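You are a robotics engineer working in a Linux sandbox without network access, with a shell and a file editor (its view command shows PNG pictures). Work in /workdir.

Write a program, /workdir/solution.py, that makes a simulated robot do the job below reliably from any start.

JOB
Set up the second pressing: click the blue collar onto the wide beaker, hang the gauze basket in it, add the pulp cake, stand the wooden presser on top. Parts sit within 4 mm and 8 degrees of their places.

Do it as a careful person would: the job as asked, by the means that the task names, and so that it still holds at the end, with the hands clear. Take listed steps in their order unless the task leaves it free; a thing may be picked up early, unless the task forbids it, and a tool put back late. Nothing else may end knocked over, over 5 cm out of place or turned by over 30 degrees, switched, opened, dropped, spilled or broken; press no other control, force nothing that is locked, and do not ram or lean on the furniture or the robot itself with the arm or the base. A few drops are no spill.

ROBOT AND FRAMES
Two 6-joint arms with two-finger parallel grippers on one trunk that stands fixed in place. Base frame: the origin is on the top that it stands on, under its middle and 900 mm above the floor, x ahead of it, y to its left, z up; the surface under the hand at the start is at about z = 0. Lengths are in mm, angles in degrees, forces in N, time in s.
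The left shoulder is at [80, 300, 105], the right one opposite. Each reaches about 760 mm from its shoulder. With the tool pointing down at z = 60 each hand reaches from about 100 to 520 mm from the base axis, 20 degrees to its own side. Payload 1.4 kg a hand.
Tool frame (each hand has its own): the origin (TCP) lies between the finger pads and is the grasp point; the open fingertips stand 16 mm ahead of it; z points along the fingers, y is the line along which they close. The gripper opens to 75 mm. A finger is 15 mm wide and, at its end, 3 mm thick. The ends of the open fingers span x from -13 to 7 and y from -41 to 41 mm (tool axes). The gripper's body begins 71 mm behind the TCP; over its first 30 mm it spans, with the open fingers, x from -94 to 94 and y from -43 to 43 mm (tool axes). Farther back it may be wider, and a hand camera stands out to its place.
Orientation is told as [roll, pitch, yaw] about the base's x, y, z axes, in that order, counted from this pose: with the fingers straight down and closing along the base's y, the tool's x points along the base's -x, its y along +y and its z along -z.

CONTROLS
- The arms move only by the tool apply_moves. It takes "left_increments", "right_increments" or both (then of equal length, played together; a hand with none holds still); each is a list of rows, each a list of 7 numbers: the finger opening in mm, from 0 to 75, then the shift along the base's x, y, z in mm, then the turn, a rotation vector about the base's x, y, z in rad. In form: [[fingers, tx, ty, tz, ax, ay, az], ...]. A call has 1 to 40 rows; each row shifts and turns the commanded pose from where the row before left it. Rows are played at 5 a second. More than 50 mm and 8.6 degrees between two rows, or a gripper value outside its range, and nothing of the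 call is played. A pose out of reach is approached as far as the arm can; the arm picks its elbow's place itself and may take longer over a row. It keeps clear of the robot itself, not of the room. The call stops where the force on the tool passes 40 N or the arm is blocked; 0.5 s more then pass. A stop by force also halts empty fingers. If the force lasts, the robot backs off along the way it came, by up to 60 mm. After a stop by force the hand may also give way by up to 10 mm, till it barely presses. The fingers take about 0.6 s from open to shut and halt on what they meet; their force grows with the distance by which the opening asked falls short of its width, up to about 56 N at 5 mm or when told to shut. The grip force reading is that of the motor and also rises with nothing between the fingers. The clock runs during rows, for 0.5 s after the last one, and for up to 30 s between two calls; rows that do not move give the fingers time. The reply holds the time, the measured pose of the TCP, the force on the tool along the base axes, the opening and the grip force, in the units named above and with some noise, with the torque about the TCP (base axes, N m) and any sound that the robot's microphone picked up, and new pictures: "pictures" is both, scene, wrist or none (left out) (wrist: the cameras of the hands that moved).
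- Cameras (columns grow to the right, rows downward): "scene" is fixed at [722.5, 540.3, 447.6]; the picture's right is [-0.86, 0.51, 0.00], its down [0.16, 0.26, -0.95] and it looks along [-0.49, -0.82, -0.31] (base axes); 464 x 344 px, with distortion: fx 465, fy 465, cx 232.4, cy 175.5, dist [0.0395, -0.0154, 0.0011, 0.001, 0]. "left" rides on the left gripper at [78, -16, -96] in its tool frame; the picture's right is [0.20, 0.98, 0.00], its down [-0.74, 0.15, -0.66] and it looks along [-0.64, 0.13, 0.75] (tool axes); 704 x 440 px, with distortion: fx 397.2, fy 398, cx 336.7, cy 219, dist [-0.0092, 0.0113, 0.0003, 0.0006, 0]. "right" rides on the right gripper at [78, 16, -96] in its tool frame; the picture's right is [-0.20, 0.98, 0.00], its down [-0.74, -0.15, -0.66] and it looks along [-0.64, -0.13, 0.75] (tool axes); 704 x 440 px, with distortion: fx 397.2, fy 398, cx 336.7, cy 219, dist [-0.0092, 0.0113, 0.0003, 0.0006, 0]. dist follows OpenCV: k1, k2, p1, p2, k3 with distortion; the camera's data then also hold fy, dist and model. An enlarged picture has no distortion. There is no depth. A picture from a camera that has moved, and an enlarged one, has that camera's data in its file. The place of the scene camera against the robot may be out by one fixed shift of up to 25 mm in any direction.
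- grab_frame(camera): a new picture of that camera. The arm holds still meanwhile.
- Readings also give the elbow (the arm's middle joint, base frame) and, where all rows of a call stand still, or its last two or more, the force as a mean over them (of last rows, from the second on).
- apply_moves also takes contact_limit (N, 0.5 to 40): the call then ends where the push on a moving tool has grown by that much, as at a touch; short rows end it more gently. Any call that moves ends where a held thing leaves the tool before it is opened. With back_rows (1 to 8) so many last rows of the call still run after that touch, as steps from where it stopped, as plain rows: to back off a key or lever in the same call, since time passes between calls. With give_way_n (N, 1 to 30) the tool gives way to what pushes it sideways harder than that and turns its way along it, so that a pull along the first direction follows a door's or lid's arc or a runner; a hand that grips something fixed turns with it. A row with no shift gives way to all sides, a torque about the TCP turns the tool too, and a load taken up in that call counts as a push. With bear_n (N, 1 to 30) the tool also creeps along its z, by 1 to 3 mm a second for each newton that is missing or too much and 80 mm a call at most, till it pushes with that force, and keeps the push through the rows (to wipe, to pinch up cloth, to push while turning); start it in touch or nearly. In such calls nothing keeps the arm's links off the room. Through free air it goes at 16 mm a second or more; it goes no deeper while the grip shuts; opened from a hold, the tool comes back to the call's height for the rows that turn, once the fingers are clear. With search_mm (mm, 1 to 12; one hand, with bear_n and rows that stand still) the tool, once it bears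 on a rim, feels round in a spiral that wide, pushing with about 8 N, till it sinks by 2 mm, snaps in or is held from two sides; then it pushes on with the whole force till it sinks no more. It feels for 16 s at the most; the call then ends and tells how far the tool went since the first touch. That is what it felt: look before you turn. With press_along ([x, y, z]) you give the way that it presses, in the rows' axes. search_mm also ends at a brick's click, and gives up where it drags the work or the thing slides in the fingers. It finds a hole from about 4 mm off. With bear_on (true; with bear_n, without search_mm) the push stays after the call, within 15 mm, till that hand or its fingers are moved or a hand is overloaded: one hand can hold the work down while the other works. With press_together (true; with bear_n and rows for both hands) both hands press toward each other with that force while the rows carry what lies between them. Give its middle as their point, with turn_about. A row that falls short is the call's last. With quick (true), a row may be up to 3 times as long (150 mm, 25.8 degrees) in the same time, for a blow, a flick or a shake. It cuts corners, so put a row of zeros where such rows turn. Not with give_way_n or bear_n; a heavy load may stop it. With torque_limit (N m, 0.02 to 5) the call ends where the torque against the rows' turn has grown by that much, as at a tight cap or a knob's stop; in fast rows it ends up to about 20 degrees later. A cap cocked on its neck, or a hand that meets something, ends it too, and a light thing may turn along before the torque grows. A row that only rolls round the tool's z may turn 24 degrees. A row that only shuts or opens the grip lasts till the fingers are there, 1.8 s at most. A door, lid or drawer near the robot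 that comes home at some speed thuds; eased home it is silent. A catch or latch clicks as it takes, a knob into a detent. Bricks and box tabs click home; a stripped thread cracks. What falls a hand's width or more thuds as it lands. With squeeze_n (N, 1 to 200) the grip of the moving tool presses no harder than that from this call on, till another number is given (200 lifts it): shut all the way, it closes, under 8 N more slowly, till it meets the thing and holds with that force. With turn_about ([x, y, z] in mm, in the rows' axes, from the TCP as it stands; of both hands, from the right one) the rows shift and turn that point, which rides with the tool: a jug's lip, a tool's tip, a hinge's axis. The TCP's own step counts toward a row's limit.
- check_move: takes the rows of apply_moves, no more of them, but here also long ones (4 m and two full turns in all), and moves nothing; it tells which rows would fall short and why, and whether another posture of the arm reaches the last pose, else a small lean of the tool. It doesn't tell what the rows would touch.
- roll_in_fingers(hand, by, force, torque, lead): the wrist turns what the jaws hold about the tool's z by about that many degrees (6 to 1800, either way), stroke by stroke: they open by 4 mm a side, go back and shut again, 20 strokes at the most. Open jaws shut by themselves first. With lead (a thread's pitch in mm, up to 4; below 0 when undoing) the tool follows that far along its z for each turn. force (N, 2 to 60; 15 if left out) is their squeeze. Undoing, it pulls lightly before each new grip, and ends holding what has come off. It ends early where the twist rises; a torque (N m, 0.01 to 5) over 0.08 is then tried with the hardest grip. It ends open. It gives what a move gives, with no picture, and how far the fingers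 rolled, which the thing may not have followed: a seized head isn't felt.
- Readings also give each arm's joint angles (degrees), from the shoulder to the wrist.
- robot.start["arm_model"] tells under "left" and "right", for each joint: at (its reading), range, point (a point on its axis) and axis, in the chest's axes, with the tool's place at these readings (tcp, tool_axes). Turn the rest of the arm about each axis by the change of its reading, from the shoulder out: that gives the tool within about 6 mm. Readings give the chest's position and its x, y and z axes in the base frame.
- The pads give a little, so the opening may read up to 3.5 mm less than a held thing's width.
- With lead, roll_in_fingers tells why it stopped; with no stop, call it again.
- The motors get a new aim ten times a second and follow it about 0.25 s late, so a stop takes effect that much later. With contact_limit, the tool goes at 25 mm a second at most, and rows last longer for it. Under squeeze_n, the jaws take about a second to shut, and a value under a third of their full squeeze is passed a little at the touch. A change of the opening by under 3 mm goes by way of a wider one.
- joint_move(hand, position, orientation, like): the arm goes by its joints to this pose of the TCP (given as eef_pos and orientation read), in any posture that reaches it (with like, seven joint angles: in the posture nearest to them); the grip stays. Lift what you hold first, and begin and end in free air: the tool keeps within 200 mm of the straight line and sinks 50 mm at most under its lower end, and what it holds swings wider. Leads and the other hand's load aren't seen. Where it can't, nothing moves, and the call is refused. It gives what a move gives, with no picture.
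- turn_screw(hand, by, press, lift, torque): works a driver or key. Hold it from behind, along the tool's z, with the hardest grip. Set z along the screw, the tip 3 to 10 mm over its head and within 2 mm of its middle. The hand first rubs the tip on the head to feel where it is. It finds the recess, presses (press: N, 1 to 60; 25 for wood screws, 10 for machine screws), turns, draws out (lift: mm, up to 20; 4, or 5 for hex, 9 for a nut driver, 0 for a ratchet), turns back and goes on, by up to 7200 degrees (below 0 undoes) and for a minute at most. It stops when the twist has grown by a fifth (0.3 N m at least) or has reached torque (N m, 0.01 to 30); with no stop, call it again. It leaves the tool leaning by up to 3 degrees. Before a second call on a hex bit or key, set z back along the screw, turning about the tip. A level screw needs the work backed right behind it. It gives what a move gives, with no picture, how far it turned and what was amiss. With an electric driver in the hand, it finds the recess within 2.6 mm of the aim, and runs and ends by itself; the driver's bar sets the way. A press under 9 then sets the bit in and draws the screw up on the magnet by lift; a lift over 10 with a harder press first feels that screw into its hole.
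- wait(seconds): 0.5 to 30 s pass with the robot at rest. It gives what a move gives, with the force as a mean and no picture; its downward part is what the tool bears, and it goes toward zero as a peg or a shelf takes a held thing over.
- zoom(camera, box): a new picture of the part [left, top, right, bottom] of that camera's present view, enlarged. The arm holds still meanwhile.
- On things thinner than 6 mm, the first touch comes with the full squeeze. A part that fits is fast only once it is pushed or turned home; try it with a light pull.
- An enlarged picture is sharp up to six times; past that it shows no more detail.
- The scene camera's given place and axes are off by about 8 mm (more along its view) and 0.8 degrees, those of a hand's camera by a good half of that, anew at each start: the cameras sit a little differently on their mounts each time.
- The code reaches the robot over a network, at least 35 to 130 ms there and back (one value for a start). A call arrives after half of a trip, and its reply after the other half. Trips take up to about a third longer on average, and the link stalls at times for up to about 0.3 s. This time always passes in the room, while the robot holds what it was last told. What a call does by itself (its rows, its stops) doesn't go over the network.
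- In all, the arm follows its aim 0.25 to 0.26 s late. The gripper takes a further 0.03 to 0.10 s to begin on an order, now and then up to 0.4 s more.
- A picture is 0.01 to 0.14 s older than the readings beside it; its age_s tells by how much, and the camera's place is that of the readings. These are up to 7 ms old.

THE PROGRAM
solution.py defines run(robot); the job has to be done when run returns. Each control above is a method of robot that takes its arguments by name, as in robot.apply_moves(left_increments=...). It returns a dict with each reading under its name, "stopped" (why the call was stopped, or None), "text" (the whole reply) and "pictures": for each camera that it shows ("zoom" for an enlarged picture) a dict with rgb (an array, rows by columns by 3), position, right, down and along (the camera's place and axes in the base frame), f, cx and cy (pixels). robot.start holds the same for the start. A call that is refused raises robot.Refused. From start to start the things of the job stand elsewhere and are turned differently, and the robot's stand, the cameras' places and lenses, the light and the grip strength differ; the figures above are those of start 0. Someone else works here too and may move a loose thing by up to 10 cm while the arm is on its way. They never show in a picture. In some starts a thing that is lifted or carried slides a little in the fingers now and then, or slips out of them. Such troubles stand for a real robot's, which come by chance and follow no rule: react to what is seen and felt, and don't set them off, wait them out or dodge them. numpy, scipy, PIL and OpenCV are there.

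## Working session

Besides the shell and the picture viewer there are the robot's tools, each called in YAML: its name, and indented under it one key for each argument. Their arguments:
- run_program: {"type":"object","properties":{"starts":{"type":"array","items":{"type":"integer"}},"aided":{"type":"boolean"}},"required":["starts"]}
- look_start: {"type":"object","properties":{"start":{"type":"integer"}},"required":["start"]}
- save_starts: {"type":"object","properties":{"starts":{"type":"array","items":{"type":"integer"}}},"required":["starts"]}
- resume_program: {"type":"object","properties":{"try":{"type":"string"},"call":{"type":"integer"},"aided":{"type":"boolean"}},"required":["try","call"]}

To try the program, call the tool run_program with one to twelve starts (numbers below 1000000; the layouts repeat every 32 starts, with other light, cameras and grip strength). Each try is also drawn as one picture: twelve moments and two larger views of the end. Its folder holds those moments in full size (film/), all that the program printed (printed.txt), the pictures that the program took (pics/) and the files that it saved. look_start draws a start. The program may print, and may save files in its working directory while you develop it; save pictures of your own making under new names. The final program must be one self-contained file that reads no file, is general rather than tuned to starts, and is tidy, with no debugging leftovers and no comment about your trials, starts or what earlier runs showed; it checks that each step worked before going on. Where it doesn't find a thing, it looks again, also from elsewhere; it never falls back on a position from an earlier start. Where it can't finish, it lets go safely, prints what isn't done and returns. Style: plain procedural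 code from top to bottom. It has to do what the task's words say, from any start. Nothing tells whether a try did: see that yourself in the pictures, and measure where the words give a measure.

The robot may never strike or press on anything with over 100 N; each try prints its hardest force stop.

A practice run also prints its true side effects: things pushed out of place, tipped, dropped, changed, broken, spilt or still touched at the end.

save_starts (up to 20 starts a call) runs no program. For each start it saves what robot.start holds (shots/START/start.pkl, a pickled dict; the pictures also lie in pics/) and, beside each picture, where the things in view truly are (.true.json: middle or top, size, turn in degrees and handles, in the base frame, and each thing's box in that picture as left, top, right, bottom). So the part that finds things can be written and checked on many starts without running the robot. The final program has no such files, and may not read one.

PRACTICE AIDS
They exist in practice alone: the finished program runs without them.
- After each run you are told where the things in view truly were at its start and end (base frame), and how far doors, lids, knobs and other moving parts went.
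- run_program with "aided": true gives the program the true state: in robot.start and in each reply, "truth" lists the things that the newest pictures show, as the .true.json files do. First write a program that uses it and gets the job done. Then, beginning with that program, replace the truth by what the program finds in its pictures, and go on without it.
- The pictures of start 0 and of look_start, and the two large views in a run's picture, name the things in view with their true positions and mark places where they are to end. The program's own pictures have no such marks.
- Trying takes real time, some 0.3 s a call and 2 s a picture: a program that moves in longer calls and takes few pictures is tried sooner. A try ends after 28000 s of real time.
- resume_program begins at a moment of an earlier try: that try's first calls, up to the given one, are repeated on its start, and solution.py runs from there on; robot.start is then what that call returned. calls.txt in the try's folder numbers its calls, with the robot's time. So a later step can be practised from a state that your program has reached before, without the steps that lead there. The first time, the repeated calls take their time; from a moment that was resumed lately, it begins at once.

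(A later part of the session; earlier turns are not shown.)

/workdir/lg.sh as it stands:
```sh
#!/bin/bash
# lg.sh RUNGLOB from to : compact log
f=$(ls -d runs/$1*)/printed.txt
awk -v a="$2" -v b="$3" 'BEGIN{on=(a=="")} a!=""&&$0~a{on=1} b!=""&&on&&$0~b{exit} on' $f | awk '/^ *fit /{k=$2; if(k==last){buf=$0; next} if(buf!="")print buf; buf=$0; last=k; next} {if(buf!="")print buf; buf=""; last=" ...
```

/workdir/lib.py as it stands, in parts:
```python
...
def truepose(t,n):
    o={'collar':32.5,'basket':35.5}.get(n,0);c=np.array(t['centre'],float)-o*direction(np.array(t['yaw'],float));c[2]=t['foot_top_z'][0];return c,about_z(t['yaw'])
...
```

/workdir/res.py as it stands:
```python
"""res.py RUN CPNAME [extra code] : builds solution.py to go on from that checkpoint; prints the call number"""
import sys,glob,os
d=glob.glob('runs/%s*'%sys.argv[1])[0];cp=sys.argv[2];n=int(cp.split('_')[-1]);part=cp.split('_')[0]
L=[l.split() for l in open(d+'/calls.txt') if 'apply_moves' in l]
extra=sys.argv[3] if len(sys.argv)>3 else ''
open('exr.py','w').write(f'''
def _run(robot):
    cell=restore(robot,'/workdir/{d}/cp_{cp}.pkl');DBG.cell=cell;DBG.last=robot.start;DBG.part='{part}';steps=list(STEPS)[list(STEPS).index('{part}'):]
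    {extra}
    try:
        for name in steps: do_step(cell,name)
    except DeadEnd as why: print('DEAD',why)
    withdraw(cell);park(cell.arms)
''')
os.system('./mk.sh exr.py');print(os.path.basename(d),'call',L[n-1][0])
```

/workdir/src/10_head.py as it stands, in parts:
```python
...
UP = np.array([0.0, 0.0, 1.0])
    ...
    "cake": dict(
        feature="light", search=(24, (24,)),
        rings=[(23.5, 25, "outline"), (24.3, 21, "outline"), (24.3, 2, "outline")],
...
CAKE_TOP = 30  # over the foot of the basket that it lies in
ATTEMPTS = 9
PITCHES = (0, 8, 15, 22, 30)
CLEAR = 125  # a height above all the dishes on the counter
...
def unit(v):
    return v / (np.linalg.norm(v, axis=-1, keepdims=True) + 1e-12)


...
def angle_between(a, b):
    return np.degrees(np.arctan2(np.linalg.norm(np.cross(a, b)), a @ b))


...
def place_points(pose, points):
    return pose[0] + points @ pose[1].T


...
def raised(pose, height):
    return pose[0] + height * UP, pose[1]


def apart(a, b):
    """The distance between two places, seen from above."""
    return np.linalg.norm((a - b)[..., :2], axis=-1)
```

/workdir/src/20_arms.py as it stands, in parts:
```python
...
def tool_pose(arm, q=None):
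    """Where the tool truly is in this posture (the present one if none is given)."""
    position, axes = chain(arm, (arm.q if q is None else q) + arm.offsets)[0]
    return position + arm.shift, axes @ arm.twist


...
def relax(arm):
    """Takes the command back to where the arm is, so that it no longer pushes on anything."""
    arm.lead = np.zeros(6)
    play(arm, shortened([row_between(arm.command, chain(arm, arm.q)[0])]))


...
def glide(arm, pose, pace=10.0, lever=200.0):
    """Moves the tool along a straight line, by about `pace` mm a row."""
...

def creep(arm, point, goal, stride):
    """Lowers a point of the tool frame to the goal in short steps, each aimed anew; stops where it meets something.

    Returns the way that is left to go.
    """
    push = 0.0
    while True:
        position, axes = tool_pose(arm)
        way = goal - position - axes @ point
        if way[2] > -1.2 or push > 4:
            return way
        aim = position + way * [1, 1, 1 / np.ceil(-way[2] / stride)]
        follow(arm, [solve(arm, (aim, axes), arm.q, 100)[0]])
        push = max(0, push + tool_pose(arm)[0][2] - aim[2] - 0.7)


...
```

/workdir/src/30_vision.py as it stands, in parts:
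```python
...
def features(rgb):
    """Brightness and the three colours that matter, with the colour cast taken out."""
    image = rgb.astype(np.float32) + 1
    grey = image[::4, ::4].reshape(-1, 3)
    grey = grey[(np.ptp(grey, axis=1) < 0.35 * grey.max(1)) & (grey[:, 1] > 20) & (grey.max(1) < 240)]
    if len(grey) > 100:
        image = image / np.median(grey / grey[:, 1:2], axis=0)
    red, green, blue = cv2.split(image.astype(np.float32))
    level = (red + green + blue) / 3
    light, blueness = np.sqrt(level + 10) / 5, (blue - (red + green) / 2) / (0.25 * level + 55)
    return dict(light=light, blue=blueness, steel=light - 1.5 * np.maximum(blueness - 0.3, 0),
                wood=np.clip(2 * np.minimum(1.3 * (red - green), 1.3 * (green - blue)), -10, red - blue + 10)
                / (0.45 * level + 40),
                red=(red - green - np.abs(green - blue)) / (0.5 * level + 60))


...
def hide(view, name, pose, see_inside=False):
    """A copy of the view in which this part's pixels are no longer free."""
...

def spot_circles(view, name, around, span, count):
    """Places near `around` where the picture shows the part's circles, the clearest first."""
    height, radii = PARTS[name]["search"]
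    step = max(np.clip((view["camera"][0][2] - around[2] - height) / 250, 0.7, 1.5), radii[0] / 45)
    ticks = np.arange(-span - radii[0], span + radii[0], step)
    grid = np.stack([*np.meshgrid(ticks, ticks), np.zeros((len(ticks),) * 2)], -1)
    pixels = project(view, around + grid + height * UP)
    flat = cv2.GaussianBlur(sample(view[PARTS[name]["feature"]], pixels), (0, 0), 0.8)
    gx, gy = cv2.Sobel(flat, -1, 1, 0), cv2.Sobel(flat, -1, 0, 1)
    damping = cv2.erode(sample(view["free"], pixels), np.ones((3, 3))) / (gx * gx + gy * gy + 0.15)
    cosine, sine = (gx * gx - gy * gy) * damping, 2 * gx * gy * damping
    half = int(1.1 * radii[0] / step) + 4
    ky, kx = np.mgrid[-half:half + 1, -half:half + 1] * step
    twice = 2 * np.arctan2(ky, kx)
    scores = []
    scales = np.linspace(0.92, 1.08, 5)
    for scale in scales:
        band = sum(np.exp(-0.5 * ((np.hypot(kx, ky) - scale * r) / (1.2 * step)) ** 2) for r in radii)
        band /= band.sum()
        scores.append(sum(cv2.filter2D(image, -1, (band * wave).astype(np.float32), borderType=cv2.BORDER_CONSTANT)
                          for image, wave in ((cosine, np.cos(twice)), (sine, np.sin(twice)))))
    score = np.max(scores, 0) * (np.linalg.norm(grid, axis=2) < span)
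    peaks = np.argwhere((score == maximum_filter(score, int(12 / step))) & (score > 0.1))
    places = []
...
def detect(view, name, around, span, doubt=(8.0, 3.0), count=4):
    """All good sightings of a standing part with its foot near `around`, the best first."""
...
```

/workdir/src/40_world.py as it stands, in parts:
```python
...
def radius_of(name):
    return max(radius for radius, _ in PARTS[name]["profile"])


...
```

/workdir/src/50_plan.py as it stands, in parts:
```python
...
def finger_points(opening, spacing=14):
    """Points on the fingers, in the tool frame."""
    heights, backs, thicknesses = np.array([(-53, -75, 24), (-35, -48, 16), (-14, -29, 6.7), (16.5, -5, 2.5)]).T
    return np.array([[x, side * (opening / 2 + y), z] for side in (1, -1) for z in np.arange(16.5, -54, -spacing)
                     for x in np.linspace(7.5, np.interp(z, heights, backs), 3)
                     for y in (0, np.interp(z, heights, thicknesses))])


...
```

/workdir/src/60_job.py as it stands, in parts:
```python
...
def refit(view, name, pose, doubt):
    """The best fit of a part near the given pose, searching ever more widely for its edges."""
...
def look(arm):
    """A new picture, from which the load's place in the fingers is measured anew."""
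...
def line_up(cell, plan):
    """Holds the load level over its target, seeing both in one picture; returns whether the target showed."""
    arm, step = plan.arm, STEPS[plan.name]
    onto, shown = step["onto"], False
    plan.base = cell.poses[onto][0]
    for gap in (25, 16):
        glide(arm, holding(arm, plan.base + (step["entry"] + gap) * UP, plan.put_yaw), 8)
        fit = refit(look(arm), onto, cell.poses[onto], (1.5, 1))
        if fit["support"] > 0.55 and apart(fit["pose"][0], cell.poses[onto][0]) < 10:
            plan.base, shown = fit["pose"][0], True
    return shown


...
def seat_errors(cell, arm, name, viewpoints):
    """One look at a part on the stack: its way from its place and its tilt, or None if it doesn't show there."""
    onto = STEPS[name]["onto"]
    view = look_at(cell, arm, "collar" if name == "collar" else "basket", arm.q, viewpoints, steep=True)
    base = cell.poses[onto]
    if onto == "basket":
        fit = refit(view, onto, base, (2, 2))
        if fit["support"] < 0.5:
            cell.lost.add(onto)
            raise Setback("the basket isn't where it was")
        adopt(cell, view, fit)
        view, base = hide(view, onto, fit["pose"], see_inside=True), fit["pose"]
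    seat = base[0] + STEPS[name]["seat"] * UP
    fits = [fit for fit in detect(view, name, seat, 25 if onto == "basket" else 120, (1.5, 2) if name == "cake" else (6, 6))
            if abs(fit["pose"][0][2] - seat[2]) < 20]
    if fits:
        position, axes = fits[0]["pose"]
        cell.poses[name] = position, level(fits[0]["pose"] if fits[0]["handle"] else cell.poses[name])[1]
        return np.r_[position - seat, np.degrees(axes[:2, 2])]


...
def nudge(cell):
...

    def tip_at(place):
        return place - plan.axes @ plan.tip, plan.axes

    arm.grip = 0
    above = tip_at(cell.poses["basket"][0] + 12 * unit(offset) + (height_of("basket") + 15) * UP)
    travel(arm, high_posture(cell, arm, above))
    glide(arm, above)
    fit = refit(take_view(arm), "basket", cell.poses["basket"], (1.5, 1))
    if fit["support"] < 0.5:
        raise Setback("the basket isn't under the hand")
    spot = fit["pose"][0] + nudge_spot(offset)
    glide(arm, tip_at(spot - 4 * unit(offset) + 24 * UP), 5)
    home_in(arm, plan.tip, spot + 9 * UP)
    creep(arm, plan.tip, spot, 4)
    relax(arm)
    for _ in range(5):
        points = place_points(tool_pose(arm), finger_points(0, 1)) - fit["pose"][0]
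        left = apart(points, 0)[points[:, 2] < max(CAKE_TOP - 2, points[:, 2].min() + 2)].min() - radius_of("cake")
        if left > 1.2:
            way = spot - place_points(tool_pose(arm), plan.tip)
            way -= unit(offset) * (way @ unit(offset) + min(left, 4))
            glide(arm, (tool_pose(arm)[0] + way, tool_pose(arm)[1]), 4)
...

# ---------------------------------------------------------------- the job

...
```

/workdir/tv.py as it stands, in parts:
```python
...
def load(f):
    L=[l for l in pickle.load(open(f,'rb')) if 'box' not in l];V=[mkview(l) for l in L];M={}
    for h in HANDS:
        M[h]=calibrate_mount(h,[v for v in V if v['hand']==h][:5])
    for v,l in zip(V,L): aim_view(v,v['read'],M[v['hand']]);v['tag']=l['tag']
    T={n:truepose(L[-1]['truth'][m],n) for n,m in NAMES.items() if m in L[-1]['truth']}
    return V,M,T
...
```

View /workdir/v/a.png

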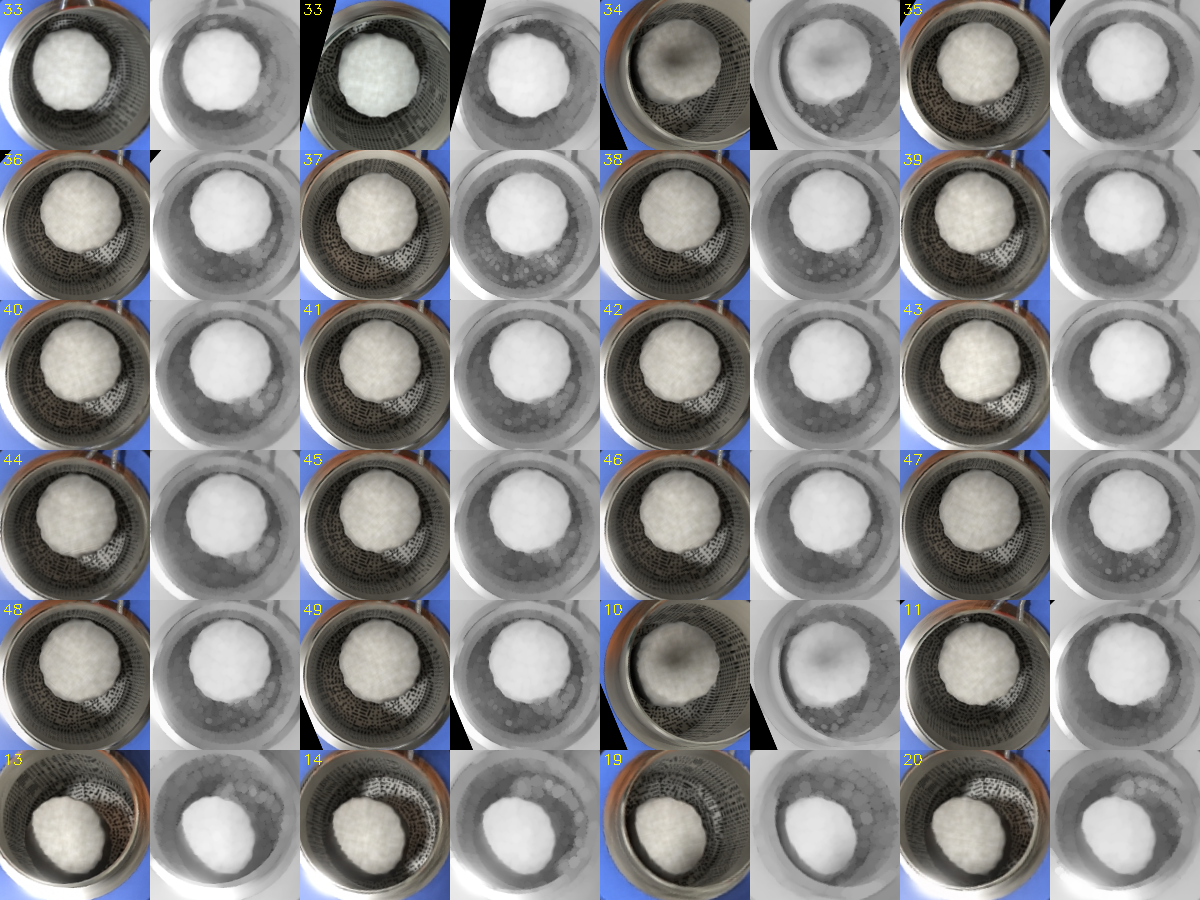

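```bash
cd /workdir && python3 - <<'E'
import pickle
for d in('025_start111','026_start111'):
    V=pickle.load(open('runs/%s/views.pkl'%d,'rb'));last=None
    for v in V:
        t=v['truth'].get('pulp cake')
        if t:
            x=(t['size'],t['foot_top_z'],t['tilt'],[k for k in t if k not in('name','centre','size','yaw','tilt','foot_top_z','box')])
            if x!=last: print(d,v['id'],x)
            last=x
E
python3 - <<'E'
p='/workdir/src/30_vision.py';s=open(p).read()
s=s.replace('''    return dict(light=light, blue=blueness, steel=light - 1.5 * np.maximum(blueness - 0.3, 0),
''','''    return dict(light=light, blue=blueness, steel=light - 1.5 * np.maximum(blueness - 0.3, 0),
                pulp=cv2.morphologyEx(light, cv2.MORPH_OPEN, cv2.getStructuringElement(cv2.MORPH_ELLIPSE, (7, 7))),
''')
s=s.replace('''def spot_circles(view, name, around, span, count):
    """Places near `around` where the picture shows the part's circles, the clearest first."""''','''def spot_circles(view, name, around, span, height_doubt, count):
    """Places near `around` where the picture shows the part's circles, the clearest first."""''')
s=s.replace("scales = np.linspace(0.92, 1.08, 5)","scales = 1 + np.linspace(-1, 1, 5) * min(0.08, height_doubt / 80)")
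s=s.replace("spot_circles(view, name, around, span, count):\n        fit","spot_circles(view, name, around, span, doubt[0], count):\n        fit")
open(p,'w').write(s)
p='/workdir/src/10_head.py';s=open(p).read()
s=s.replace('feature="light", search=(24, (24,))','feature="pulp", search=(22, (24,))')
open(p,'w').write(s)
E
cat > k11.py <<'E'
from lib import *
D=pickle.load(open('k10.pkl','rb'))
for d,v,f,rel in D:
    v.update(features(v['rgb']));w=hide(v,'basket',f['pose'],True);seat=f['pose'][0]+4*UP
    F=detect(w,'cake',seat,25,(1,2))
    print(d,v['id'],round(angle_between(seat-v['camera'][0],-UP)),'bsup %.2f'%f['support'],np.degrees(f['pose'][1][:2,2]),*['%.2f %.2f %s'%(g['seen'],g['support'],g['pose'][0]-f['pose'][0]-rel) for g in F[:1]])
E
python3 k11.py
```

```text
025_start111 0 ([52.0, 51.0, 26.0], [2.0, 28.0], 0, [])
025_start111 32 ([52.0, 51.0, 26.0], [122.0, 152.0], 4, [])
025_start111 33 ([52.0, 51.0, 26.0], [116.0, 147.0], 4, [])
025_start111 34 ([52.0, 51.0, 26.0], [49.0, 75.0], 0, [])
026_start111 10 ([52.0, 51.0, 26.0], [49.0, 75.0], 0, [])
022_start44 33 10 bsup 0.80 [0.7 0.1] 1.00 0.75 [ 1.5  0.2 -1.4]
022_start47 33 16 bsup 0.78 [0.7 0.9] 1.00 0.77 [-0.4  1.9  2.6]
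025_start111 34 25 bsup 0.68 [-0.2  0.3] 0.77 0.88 [-0.2  0.   2.5]
025_start111 35 8 bsup 0.77 [-0.4  2.7] 1.00 0.86 [-0.5  1.1  1.8]
025_start111 36 2 bsup 0.76 [2.3 1.2] 1.00 0.89 [1.  0.1 1.4]
025_start111 37 5 bsup 0.83 [-1.9  3.6] 1.00 0.81 [-1.4  2.   2.6]
025_start111 38 1 bsup 0.74 [1.3 0.4] 1.00 0.93 [ 0.4 -0.4  1.3]
025_start111 39 1 bsup 0.67 [-3.4  2.3] 1.00 0.77 [-2.6  0.5 -4.1]
025_start111 40 1 bsup 0.87 [2.  0.4] 1.00 0.84 [ 0.8 -0.7 -1.7]
025_start111 41 2 bsup 0.75 [1.4 0.4] 1.00 0.90 [ 0.6 -0.4  1.5]
025_start111 42 2 bsup 0.80 [1.5 0.5] 1.00 0.85 [ 0.6 -0.3  1.6]
025_start111 43 3 bsup 0.89 [1.9 0.5] 1.00 0.85 [ 0.5 -0.9 -3.6]
025_start111 44 0 bsup 0.75 [-1.9  5. ] 1.00 0.82 [-1.7  1.9 -3.6]
025_start111 45 3 bsup 0.80 [1.5 0.4] 1.00 0.87 [ 0.6 -0.2  1.6]
025_start111 46 2 bsup 0.82 [1.7 1.2] 1.00 0.80 [0.6 0.1 0.1]
025_start111 47 2 bsup 0.73 [1.2 0.4] 1.00 0.92 [ 0.5 -0.2  2.5]
025_start111 48 2 bsup 0.80 [1.4 0.4] 1.00 0.89 [ 0.5 -0.4  1.5]
025_start111 49 1 bsup 0.78 [1.2 0.5] 1.00 0.89 [ 0.3 -0.6  0.1]
026_start111 10 25 bsup 0.76 [-0.2  0.3] 0.74 0.90 [-0.7 -0.1  2.4]
026_start111 11 9 bsup 0.82 [1.4 0.1] 1.00 1.00 [0.2 0.6 1.7]
026_start111 13 18 bsup 0.84 [1.2 0.3]
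026_start111 14 11 bsup 0.87 [1.1 0.6] 1.00 0.58 [-2.4 -1.8 -3.9]
026_start111 19 19 bsup 0.97 [0.4 0.6] 0.60 0.95 [ 2.8 -1.7 -3.9]
026_start111 20 15 bsup 0.95 [1.5 0.2]
026_start111 23 21 bsup 0.93 [-0.   0.1] 0.65 0.60 [ 2.7  1.1 -4.3]
026_start111 24 18 bsup 0.95 [0.6 0.9]
```

```bash
cd /workdir && cat > k11.py <<'E'
from lib import *
D=pickle.load(open('k10.pkl','rb'))[:20]
for bd,cd in (((2,.2),(.2,.3)),((2,.2),(.5,1)),((2,.5),(.2,.3)),((2,.1),(.1,.1))):
    R=[]
    for d,v,f,rel in D:
        v.update(features(v['rgb']));f=refit(v,'basket',truepose(v['truth']['gauze basket'],'basket'),bd);w=hide(v,'basket',f['pose'],True);seat=f['pose'][0]+4*UP
        F=detect(w,'cake',seat,25,cd)
        R.append([f['support'],*([F[0]['support'],*(F[0]['pose'][0]-f['pose'][0]-rel)] if F else [np.nan]*4)])
    R=np.array(R);np.set_printoptions(precision=2);print(bd,cd,np.nanmean(R,0),np.nanstd(R,0),np.nanmin(R[:,:2],0),np.isnan(R[:,1]).sum())
print(R[[0,1,2,18,19]])
E
python3 k11.py
```

```text
(2, 0.2) (0.2, 0.3) [ 0.77  0.85 -0.17 -0.51  0.23] [0.04 0.06 0.46 0.7  0.54] [0.66 0.74] 0
(2, 0.2) (0.5, 1) [ 0.77  0.86 -0.24 -0.48  0.54] [0.04 0.06 0.37 0.62 1.28] [0.66 0.77] 0
(2, 0.5) (0.2, 0.3) [ 0.79  0.85  0.16 -0.43  0.24] [0.05 0.06 0.41 0.69 0.53] [0.7  0.74] 0
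(2, 0.1) (0.1, 0.1) [ 0.76  0.85 -0.19 -0.53  0.1 ] [0.05 0.06 0.52 0.73 0.28] [0.61 0.71] 0
[[ 0.78  0.78  0.7   0.16 -0.29]
 [ 0.82  0.71 -0.42  2.15  0.26]
 [ 0.7   0.74  1.33 -0.89  0.23]
 [ 0.75  0.82  0.88 -0.55  0.23]
 [ 0.81  1.   -0.55  0.68  0.31]]
```

```bash
cd /workdir && python3 - <<'E'
p='src/20_arms.py';s=open(p).read()
s=s.replace('''def creep(arm, point, goal, stride):''','''def creep(arm, point, goal, stride, push_limit=4):''').replace("push > 4:","push > push_limit:")
open(p,'w').write(s)
p='src/10_head.py';s=open(p).read()
s=s.replace('ATTEMPTS = 9\n','LEVEL = (2, 0.3)  # the doubt in height and tilt about a part that is known to stand level\nATTEMPTS = 9\n')
open(p,'w').write(s)
p='src/60_job.py';s=open(p).read()
s=s.replace("fit = refit(look(arm), onto, cell.poses[onto], (1.5, 1))","fit = refit(look(arm), onto, cell.poses[onto], LEVEL)")
s=s.replace("fit = refit(view, onto, base, (2, 2))","fit = refit(view, onto, base, LEVEL)")
s=s.replace('''cell.poses["basket"], (1.5, 1))''','''cell.poses["basket"], LEVEL)''')
s=s.replace('''(1.5, 2) if name == "cake" else (6, 6))''','''(0.3, 0.3) if name == "cake" else (6, 6))''')
a=s.index("    creep(arm, plan.tip, spot, 4)");b=s.index("# ---------------------------------------------------------------- the job")
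s=s[:a]+'''    creep(arm, plan.tip, spot, 3, push_limit=1.5)
    relax(arm)
    for _ in range(7):
        points = place_points(tool_pose(arm), finger_points(0, 1)) - fit["pose"][0]
        left = apart(points, 0)[points[:, 2] < max(CAKE_TOP - 2, points[:, 2].min() + 2)].min() - radius_of("cake")
        if left > 1.5:
            way = np.clip(spot - place_points(tool_pose(arm), plan.tip), [-9, -9, -0.7], 9)
            way -= unit(offset) * (way @ unit(offset) + min(left - 0.5, 3))
            glide(arm, (tool_pose(arm)[0] + way, tool_pose(arm)[1]), 4)
    relax(arm)
    glide(arm, raised(tool_pose(arm), 40), 7)


'''+s[b:]
open(p,'w').write(s)
E
python3 res.py 025_start111 cake_147 "DBG.watch='cake';globals()['ATTEMPTS']=4"
```

```text
025_start111 call 180
```

resume_program:
  try: "025_start111"
  call: 180
  aided: true

```text
start 111: the program ran to its end; ended at 427 s after 85 calls; force stops 0; side effects: none; picture: runs/027_start111/film.png
truly, at the start (base frame, mm): wide steel beaker middle [228.0, 15.0, 40.0], turned -90.0 degrees; gauze basket middle [118.0, -148.0, 30.0], turned -39.0 degrees; pulp cake middle [372.0, -74.0, 15.0], turned -94.0 degrees; wooden presser middle [345.0, 45.0, 39.0], turned -90.0 degrees; blue collar middle [302.0, 183.0, 8.0], turned 180.0 degrees; strainer middle [447.0, 206.0, 76.0], turned -140.0 degrees; coconut pulp middle [513.0, 259.0, 67.0]; steel tumbler middle [344.0, -187.0, 53.0], turned -90.0 degrees; steel pot middle [513.0, 261.0, 50.0], turned -90.0 degrees; mixer cord middle [497.0, -223.0, 18.0]; square bowl middle [341.0, 417.0, 32.0], turned -78.0 degrees; kitchen scale tare button middle [545.0, -364.0, 19.0], slid to -0.0 (shut 0.0, open 2.0); garlic bowl middle [220.0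, -330.0, 12.0], turned -90.0 degrees; chilli paste bowl middle [235.0, 397.0, 18.0], turned -90.0 degrees; square plate middle [296.0, 456.0, 8.0], turned -85.0 degrees; steel saucer middle [372.0, -74.0, 4.0], turned -94.0 degrees
truly, at the end (base frame, mm): wide steel beaker middle [228.0, 15.0, 40.0], turned -90.0 degrees; gauze basket middle [242.0, -20.0, 75.0], turned -68.0 degrees; pulp cake middle [229.0, 12.0, 62.0], turned -38.0 degrees; wooden presser middle [228.0, 12.0, 114.0], turned -135.0 degrees; blue collar middle [234.0, 47.0, 78.0], turned 79.0 degrees; garlic bowl middle [220.0, -330.0, 12.0], turned -90.0 degrees; steel tumbler middle [341.0, -186.0, 53.0], turned -84.0 degrees; chilli paste bowl middle [235.0, 397.0, 18.0], turned -90.0 degrees; mixer plug middle [260.0, -573.0, 210.0], turned -180.0 degrees; square bowl middle [341.0, 417.0, 32.0], turned -78.0 degrees; socket switch middle [182.0, -580.0, 209.0], turned to 8.0 degrees (shut -8.0, open 8.0); strainer middle [447.0, 206.0, 76.0], turned -140.0 degrees; square plate middle [296.0, 456.0, 8.0], turned -85.0 degrees; coconut pulp middle [513.0, 259.0, 67.0]; steel pot middle [513.0, 261.0, 50.0], turned -90.0 degrees; mixer cord middle [497.0, -223.0, 18.0]
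truly, parts that move: kitchen scale tare button slides from 0 (shut) to 2 (open) mm: -0 at the start, -0 to -0 on the way, -0 at the end; socket switch turns from -8 (shut) to 8 (open) degrees: 8 at the start, 8 to 8 on the way, 8 at the end; mixer speed dial turns from 0 (shut) to 105 (open) degrees: -0 at the start, -0 to -0 on the way, -0 at the end; mixer reset button slides from 0 (shut) to 3 (open) mm: -0 at the start, -0 to -0 on the way, -0 at the end; mixer coupler turns from 0 (shut) to 360 (open) degrees: -0 at the start, -0 to -0 on the way, -0 at the end
```

```bash
cd /workdir && ./lg.sh 027 "" "do_step presser" | grep -v "^ H" | sed 's/ basket \[.*\] F/ F/' | head -64 | cut -c1-150; ./lg.sh 027 "do_step presser" | grep -v "^ [HW]" | cut -c1-150
```

```text
> do_step cake t 2
 > in_place cake t 2
 W 148 tip [-28.4 -36.1 115.2] rel [0.3 -4.9 0. ] F [-3.5, 3.6, -2.4]
 W 149 tip [-28.7 -36.4 115.3] rel [0.3 -4.9 0. ] F [-2.9, 2.1, -2.3]
 view 10 call 149 tcp [204.1 -20.1 176.6] open 0.0 F [-2.9, 2.1, -2.3] 45.7 cake [229. 9. 49.] t0
 fit basket seen 0.94 sup 0.77 [229.4 10.2 43.4] tilt [0.2 0. ] moved [-0.6 -1.3 -1.6] err [0.7 -3.8 -1.6]
 fit cake seen 0.71 sup 0.74 [230.8 5. 48.1] tilt [0. 0.] moved [-0.7 0.5 0. ] err [1.8 -4. -0.9]
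 SEAT cake [1.3 -5.2 0.7 0. 0. ] true [0.3 -4.9 0. ] 0
 W 150 tip [27.4 -28.7 143.6] rel [0.3 -4.9 0. ] F [-1.0, -0.1, -0.2]
 W 151 tip [27.3 -28.6 144.2] rel [0.3 -4.9 0. ] F [-0.2, -1.3, -1.8]
 view 11 call 151 tcp [260.9 -7.3 203.7] open 0.0 F [-0.2, -1.3, -1.8] 45.4 cake [229. 9. 49.] t0
 fit basket seen 1.0 sup 0.82 [228.8 11.6 43.3] tilt [0.3 -0. ] moved [-0.7 1.4 -1.7] err [0. -2.3 -1.7]
 fit cake seen 1.0 sup 1.0 [228.8 7.4 48.2] tilt [0. 0.] moved [-0.2 0.6 0. ] err [-0.2 -1.6 -0.8]
 SEAT cake [0. -4.1 0.9 0. 0. ] true [0.3 -4.9 0. ] 0
 < in_place False
 > nudge t 17
 W 152 tip [29.4 290.8 205.6] rel [0.3 -4.9 0. ] F [2.1, -1.1, 2.4]
 > plan_nudge t 24
 plan left 11.19 z [27.9 -18.6 -46.1] y 98.92 [7.5 0. 16.5] [62.1 -8.4 127.6 26.6 103. 75. ]
 W 153 tip [4.1 -10.8 79.8] rel [0.3 -4.9 0. ] F [1.1, 1.4, 1.4]
 W 154 tip [1.8 -13.5 75.5] rel [0.3 -4.9 0. ] F [3.4, -2.4, 2.7]
 W 155 tip [2.1 -14.2 76. ] rel [0.3 -4.9 0. ] F [2.6, -1.9, 1.9]
 view 12 call 155 tcp [226.2 6.5 135.8] open 0.0 F [2.6, -1.9, 1.9] 46.1 cake [229. 9. 49.] t0
 fit basket seen 0.89 sup 0.88 [230. 10.2 45.3] tilt [0.7 0.1] moved [1.3 -1.3 0.3] err [1.3 -3.7 0.3]
 W 156 tip [5.4 -31.6 49.1] rel [0.3 -4.9 0. ] F [1.3, 0.8, 2.2]
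 W 157 tip [4.9 -35.4 44.3] rel [0.3 -4.9 0. ] F [0.5, 0.7, 1.8]
 W 158 tip [3.8 -36.9 38.9] rel [0.3 -4.9 0. ] F [0.2, 1.1, 1.7]
 W 159 tip [3.4 -36.3 34.8] rel [0.3 -4.9 0. ] F [-0.8, -0.2, 2.0]
 W 160 tip [4.9 -36.1 43.9] rel [0.3 -4.9 0. ] F [-0.6, -0.1, -3.3]
 W 161 tip [3.9 -34.8 40.3] rel [0.3 -4.9 0. ] F [-0.8, -3.1, 1.2]
 W 162 tip [5.2 -33.1 34.5] rel [0.3 -4.9 0. ] F [-1.6, 0.4, 1.9]
 W 163 tip [5.9 -36.3 44.8] rel [0.3 -4.9 0. ] F [0.9, 1.1, -2.4]
 W 164 tip [3.8 -34.3 43. ] rel [0.3 -4.9 0. ] F [2.7, -3.4, 2.5]
 W 165 tip [4.5 -35.5 37.8] rel [0.3 -4.9 0. ] F [-1.1, 0.4, 2.0]
 W 166 tip [4.3 -34.9 35.2] rel [0.3 -4.9 0. ] F [-1.0, -0.2, 2.4]
 W 167 tip [4.6 -35.6 33. ] rel [0.3 -4.9 0. ] F [-0.6, -0.4, 1.8]
 W 168 tip [4.6 -35.6 31.5] rel [0.3 -4.9 0. ] F [-1.7, 0.1, 2.4]
 W 169 tip [4.7 -35.8 29.9] rel [0.3 -4.9 0. ] F [-1.4, 0.0, 2.4]
 W 170 tip [5.2 -36.8 29.1] rel [0.3 -4.9 0. ] F [0.6, -0.1, 3.2]
 W 171 tip [4.9 -36.2 28.1] rel [0.3 -4.9 0. ] F [1.0, -3.7, 1.5]
 W 172 tip [5.1 -36.6 28.8] rel [0.3 -4.9 0. ] F [0.3, -3.3, 1.2]
 relax [2.5 7. -7. ] F [0.3, -3.3, 1.2]
 W 173 tip [5.6 -36.5 29.1] rel [0.3 -3.9 0. ] F [0.4, -2.4, 0.8]
 W 174 tip [4.8 -34.6 32.7] rel [0.3 -4.9 0. ] F [1.0, -4.0, 2.5]
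 W 175 tip [3.4 -32.8 33.1] rel [0.3 -2.9 0. ] F [0.0, -3.6, 2.0]
 W 176 tip [4. -31.2 32.6] rel [0.3 -1.9 0. ] F [0.3, -4.6, 1.0]
 W 177 tip [5.3 -29.5 32.4] rel [0.3 -0.9 0. ] F [0.3, -4.7, 1.7]
 relax [0.4 5.1 -5.1] F [0.3, -4.7, 1.7]
 W 178 tip [5.8 -29.8 33.5] rel [0.3 -0.9 0. ] F [-0.1, -2.0, -0.1]
 W 179 tip [5.1 -28.6 71.8] rel [0.3 -0.9 0. ] F [0.4, 0.5, -2.5]
 W 180 tip [5.6 -29.6 84.3] rel [0.3 -0.9 0. ] F [0.8, 0.6, -2.4]
 > in_place cake t 88
 W 181 tip [16.9 -17.9 116.4] rel [0.3 -0.9 0. ] F [0.7, -2.6, 2.6]
 W 182 tip [17.9 -17.6 117.3] rel [0.3 -0.9 0. ] F [0.4, -3.0, 2.7]
 view 13 call 182 tcp [242.2 6.3 174.5] open 0.0 F [0.4, -3.0, 2.7] 45.8 cake [229. 12. 49.] t0
 fit basket seen 1.0 sup 0.78 [230.6 10. 45.6] tilt [0.3 0.1] moved [1.8 -1.6 0.6] err [1.9 -3. 0.6]
 fit cake seen 1.0 sup 0.64 [231.4 8.5 50.4] tilt [-0. 0.] moved [-0.3 -0.4 0. ] err [2.4 -3.5 1.4]
 SEAT cake [0.8 -1.5 0.7 -0. 0. ] true [0.3 -0.9 0. ] 0
> do_step presser t 95
 > plan_transfer presser t 103
 plan right cost 14.9 side 1.0 pitch 15.0 pick_yaw 105.0 put_yaw 60.0
 > pick t 105
 > sight basket t 105
 view 14 call 185 tcp [192.6 -6.4 165.3] open 52.3 F [-0.9, -3.1, -1.2] 0.1 presser [345. 45. 0.] t0
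 fit basket seen 0.99 sup 0.89 [228.2 11.5 45.1] tilt [0.4 -0.2] moved [1.6 2.3 -2.9] err [-0.5 -1.4 0.1]
 > sight presser t 115
 view 15 call 187 tcp [333.7 -18.8 167.5] open 52.3 F [-3.4, -3.1, -3.3] 0.0 presser [345. 45. 0.] t0
 fit presser seen 1.0 sup 0.84 [343.4 41.9 4. ] tilt [-0. -0.7] moved [0.4 0.9 -1.6] err [-1.6 -3.1 4. ]
 view 16 call 190 tcp [341.1 47. 104.5] open 52.3 F [5.1, 4.6, 2.2] 0.0 presser [345. 45. 0.] t0
 fit presser seen 0.7 sup 0.93 [341.9 43.3 2.3] tilt [0.7 -0.9] moved [-0.6 1.5 2.3] err [-3.1 -1.7 2.3]
 REBASE [-0.1 1.4 -5.5]
 relax [-3.3 0.9 -8.9] F [-0.7, -1.1, -0.6]
 MISS 200 [0. -2.2 6. -2.7 -0.1 0.1] F [-1.2, -1.3, -1.0]
 > put t 157
 view 17 call 203 tcp [228.9 14.7 177.4] open 28.3 F [2.6, 3.6, 2.9] 35.3 presser [228. 14. 124.] t0
 fit presser seen 0.67 sup 0.66 [227.9 13.2 125.6] tilt [-1. -1.1] moved [0.5 2. -2.2] err [-0.1 -0.8 1.6]
 fit basket seen 0.27 sup 0.97 [227.4 11.7 44. ] tilt [0.2 -0.1] moved [-0.8 0.1 -1. ] err [-1.3 -1.3 -1. ]
 view 18 call 205 tcp [228.9 14.6 169.9] open 28.3 F [-1.1, -1.1, -0.3] 35.9 presser [228. 14. 117.] t1
 fit presser seen 0.68 sup 0.61 [226.9 12.5 118.2] tilt [-0.3 -0.3] moved [0.1 0.1 -0.1] err [-1.1 -1.5 1.2]
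 fit basket seen 0.28 sup 0.96 [227.1 11.6 43.5] tilt [0.2 -0.1] moved [-1.1 0.1 -1.5] err [-1.6 -1.3 -1.5]
 LINE presser True err [0.5 -0.2 2.6] pre [-0.6 -0.1 1.2]
 relax [3.6 0.4 -6.4] F [0.3, 2.9, 4.8]
 LOWER presser True rel [-0.7 -0.9 0. ] est [0.3 0.5 2.9]
 > in_place presser t 204
 view 19 call 220 tcp [290.8 26.5 198.5] open 0.1 F [0.1, -3.2, -1.9] 42.1 presser [228. 12. 75.] t0
 fit basket seen 0.87 sup 0.76 [228.4 11.6 44.5] tilt [0.1 0.1] moved [0.2 0.1 -0.5] err [-0.3 -1.3 -0.5]
 fit presser seen 0.67 sup 0.77 [227. 11. 77.2] tilt [-0.2 0.5] moved [2.4 -3.1 2.7] err [-1. -1. 2.2]
 SEAT presser None true [-0.7 -0.9 0. ] 0
 view 20 call 222 tcp [244.9 12.1 245.3] open 0.1 F [0.4, 2.4, 2.5] 42.4 presser [228. 12. 75.] t0
 fit basket seen 1.0 sup 0.83 [228.8 11.4 45.7] tilt [0.2 0.1] moved [0.4 -0.2 0.7] err [0.1 -1.5 0.7]
 fit presser seen 0.51 sup 0.88 [227.6 11.1 77.2] tilt [-0.2 0.3] moved [1.2 -3. 1.5] err [-0.4 -0.9 2.2]
 SEAT presser [-1.2 -0.3 1.5 -0.2 0.3] true [-0.7 -0.9 0. ] 0
END collar [-0.2 0.1 0. ] t0; basket [0.9 -2.2 0. ] t0; cake [0.3 -0.9 0. ] t0; presser [-0.7 -0.9 0. ] t0;
done 229
```

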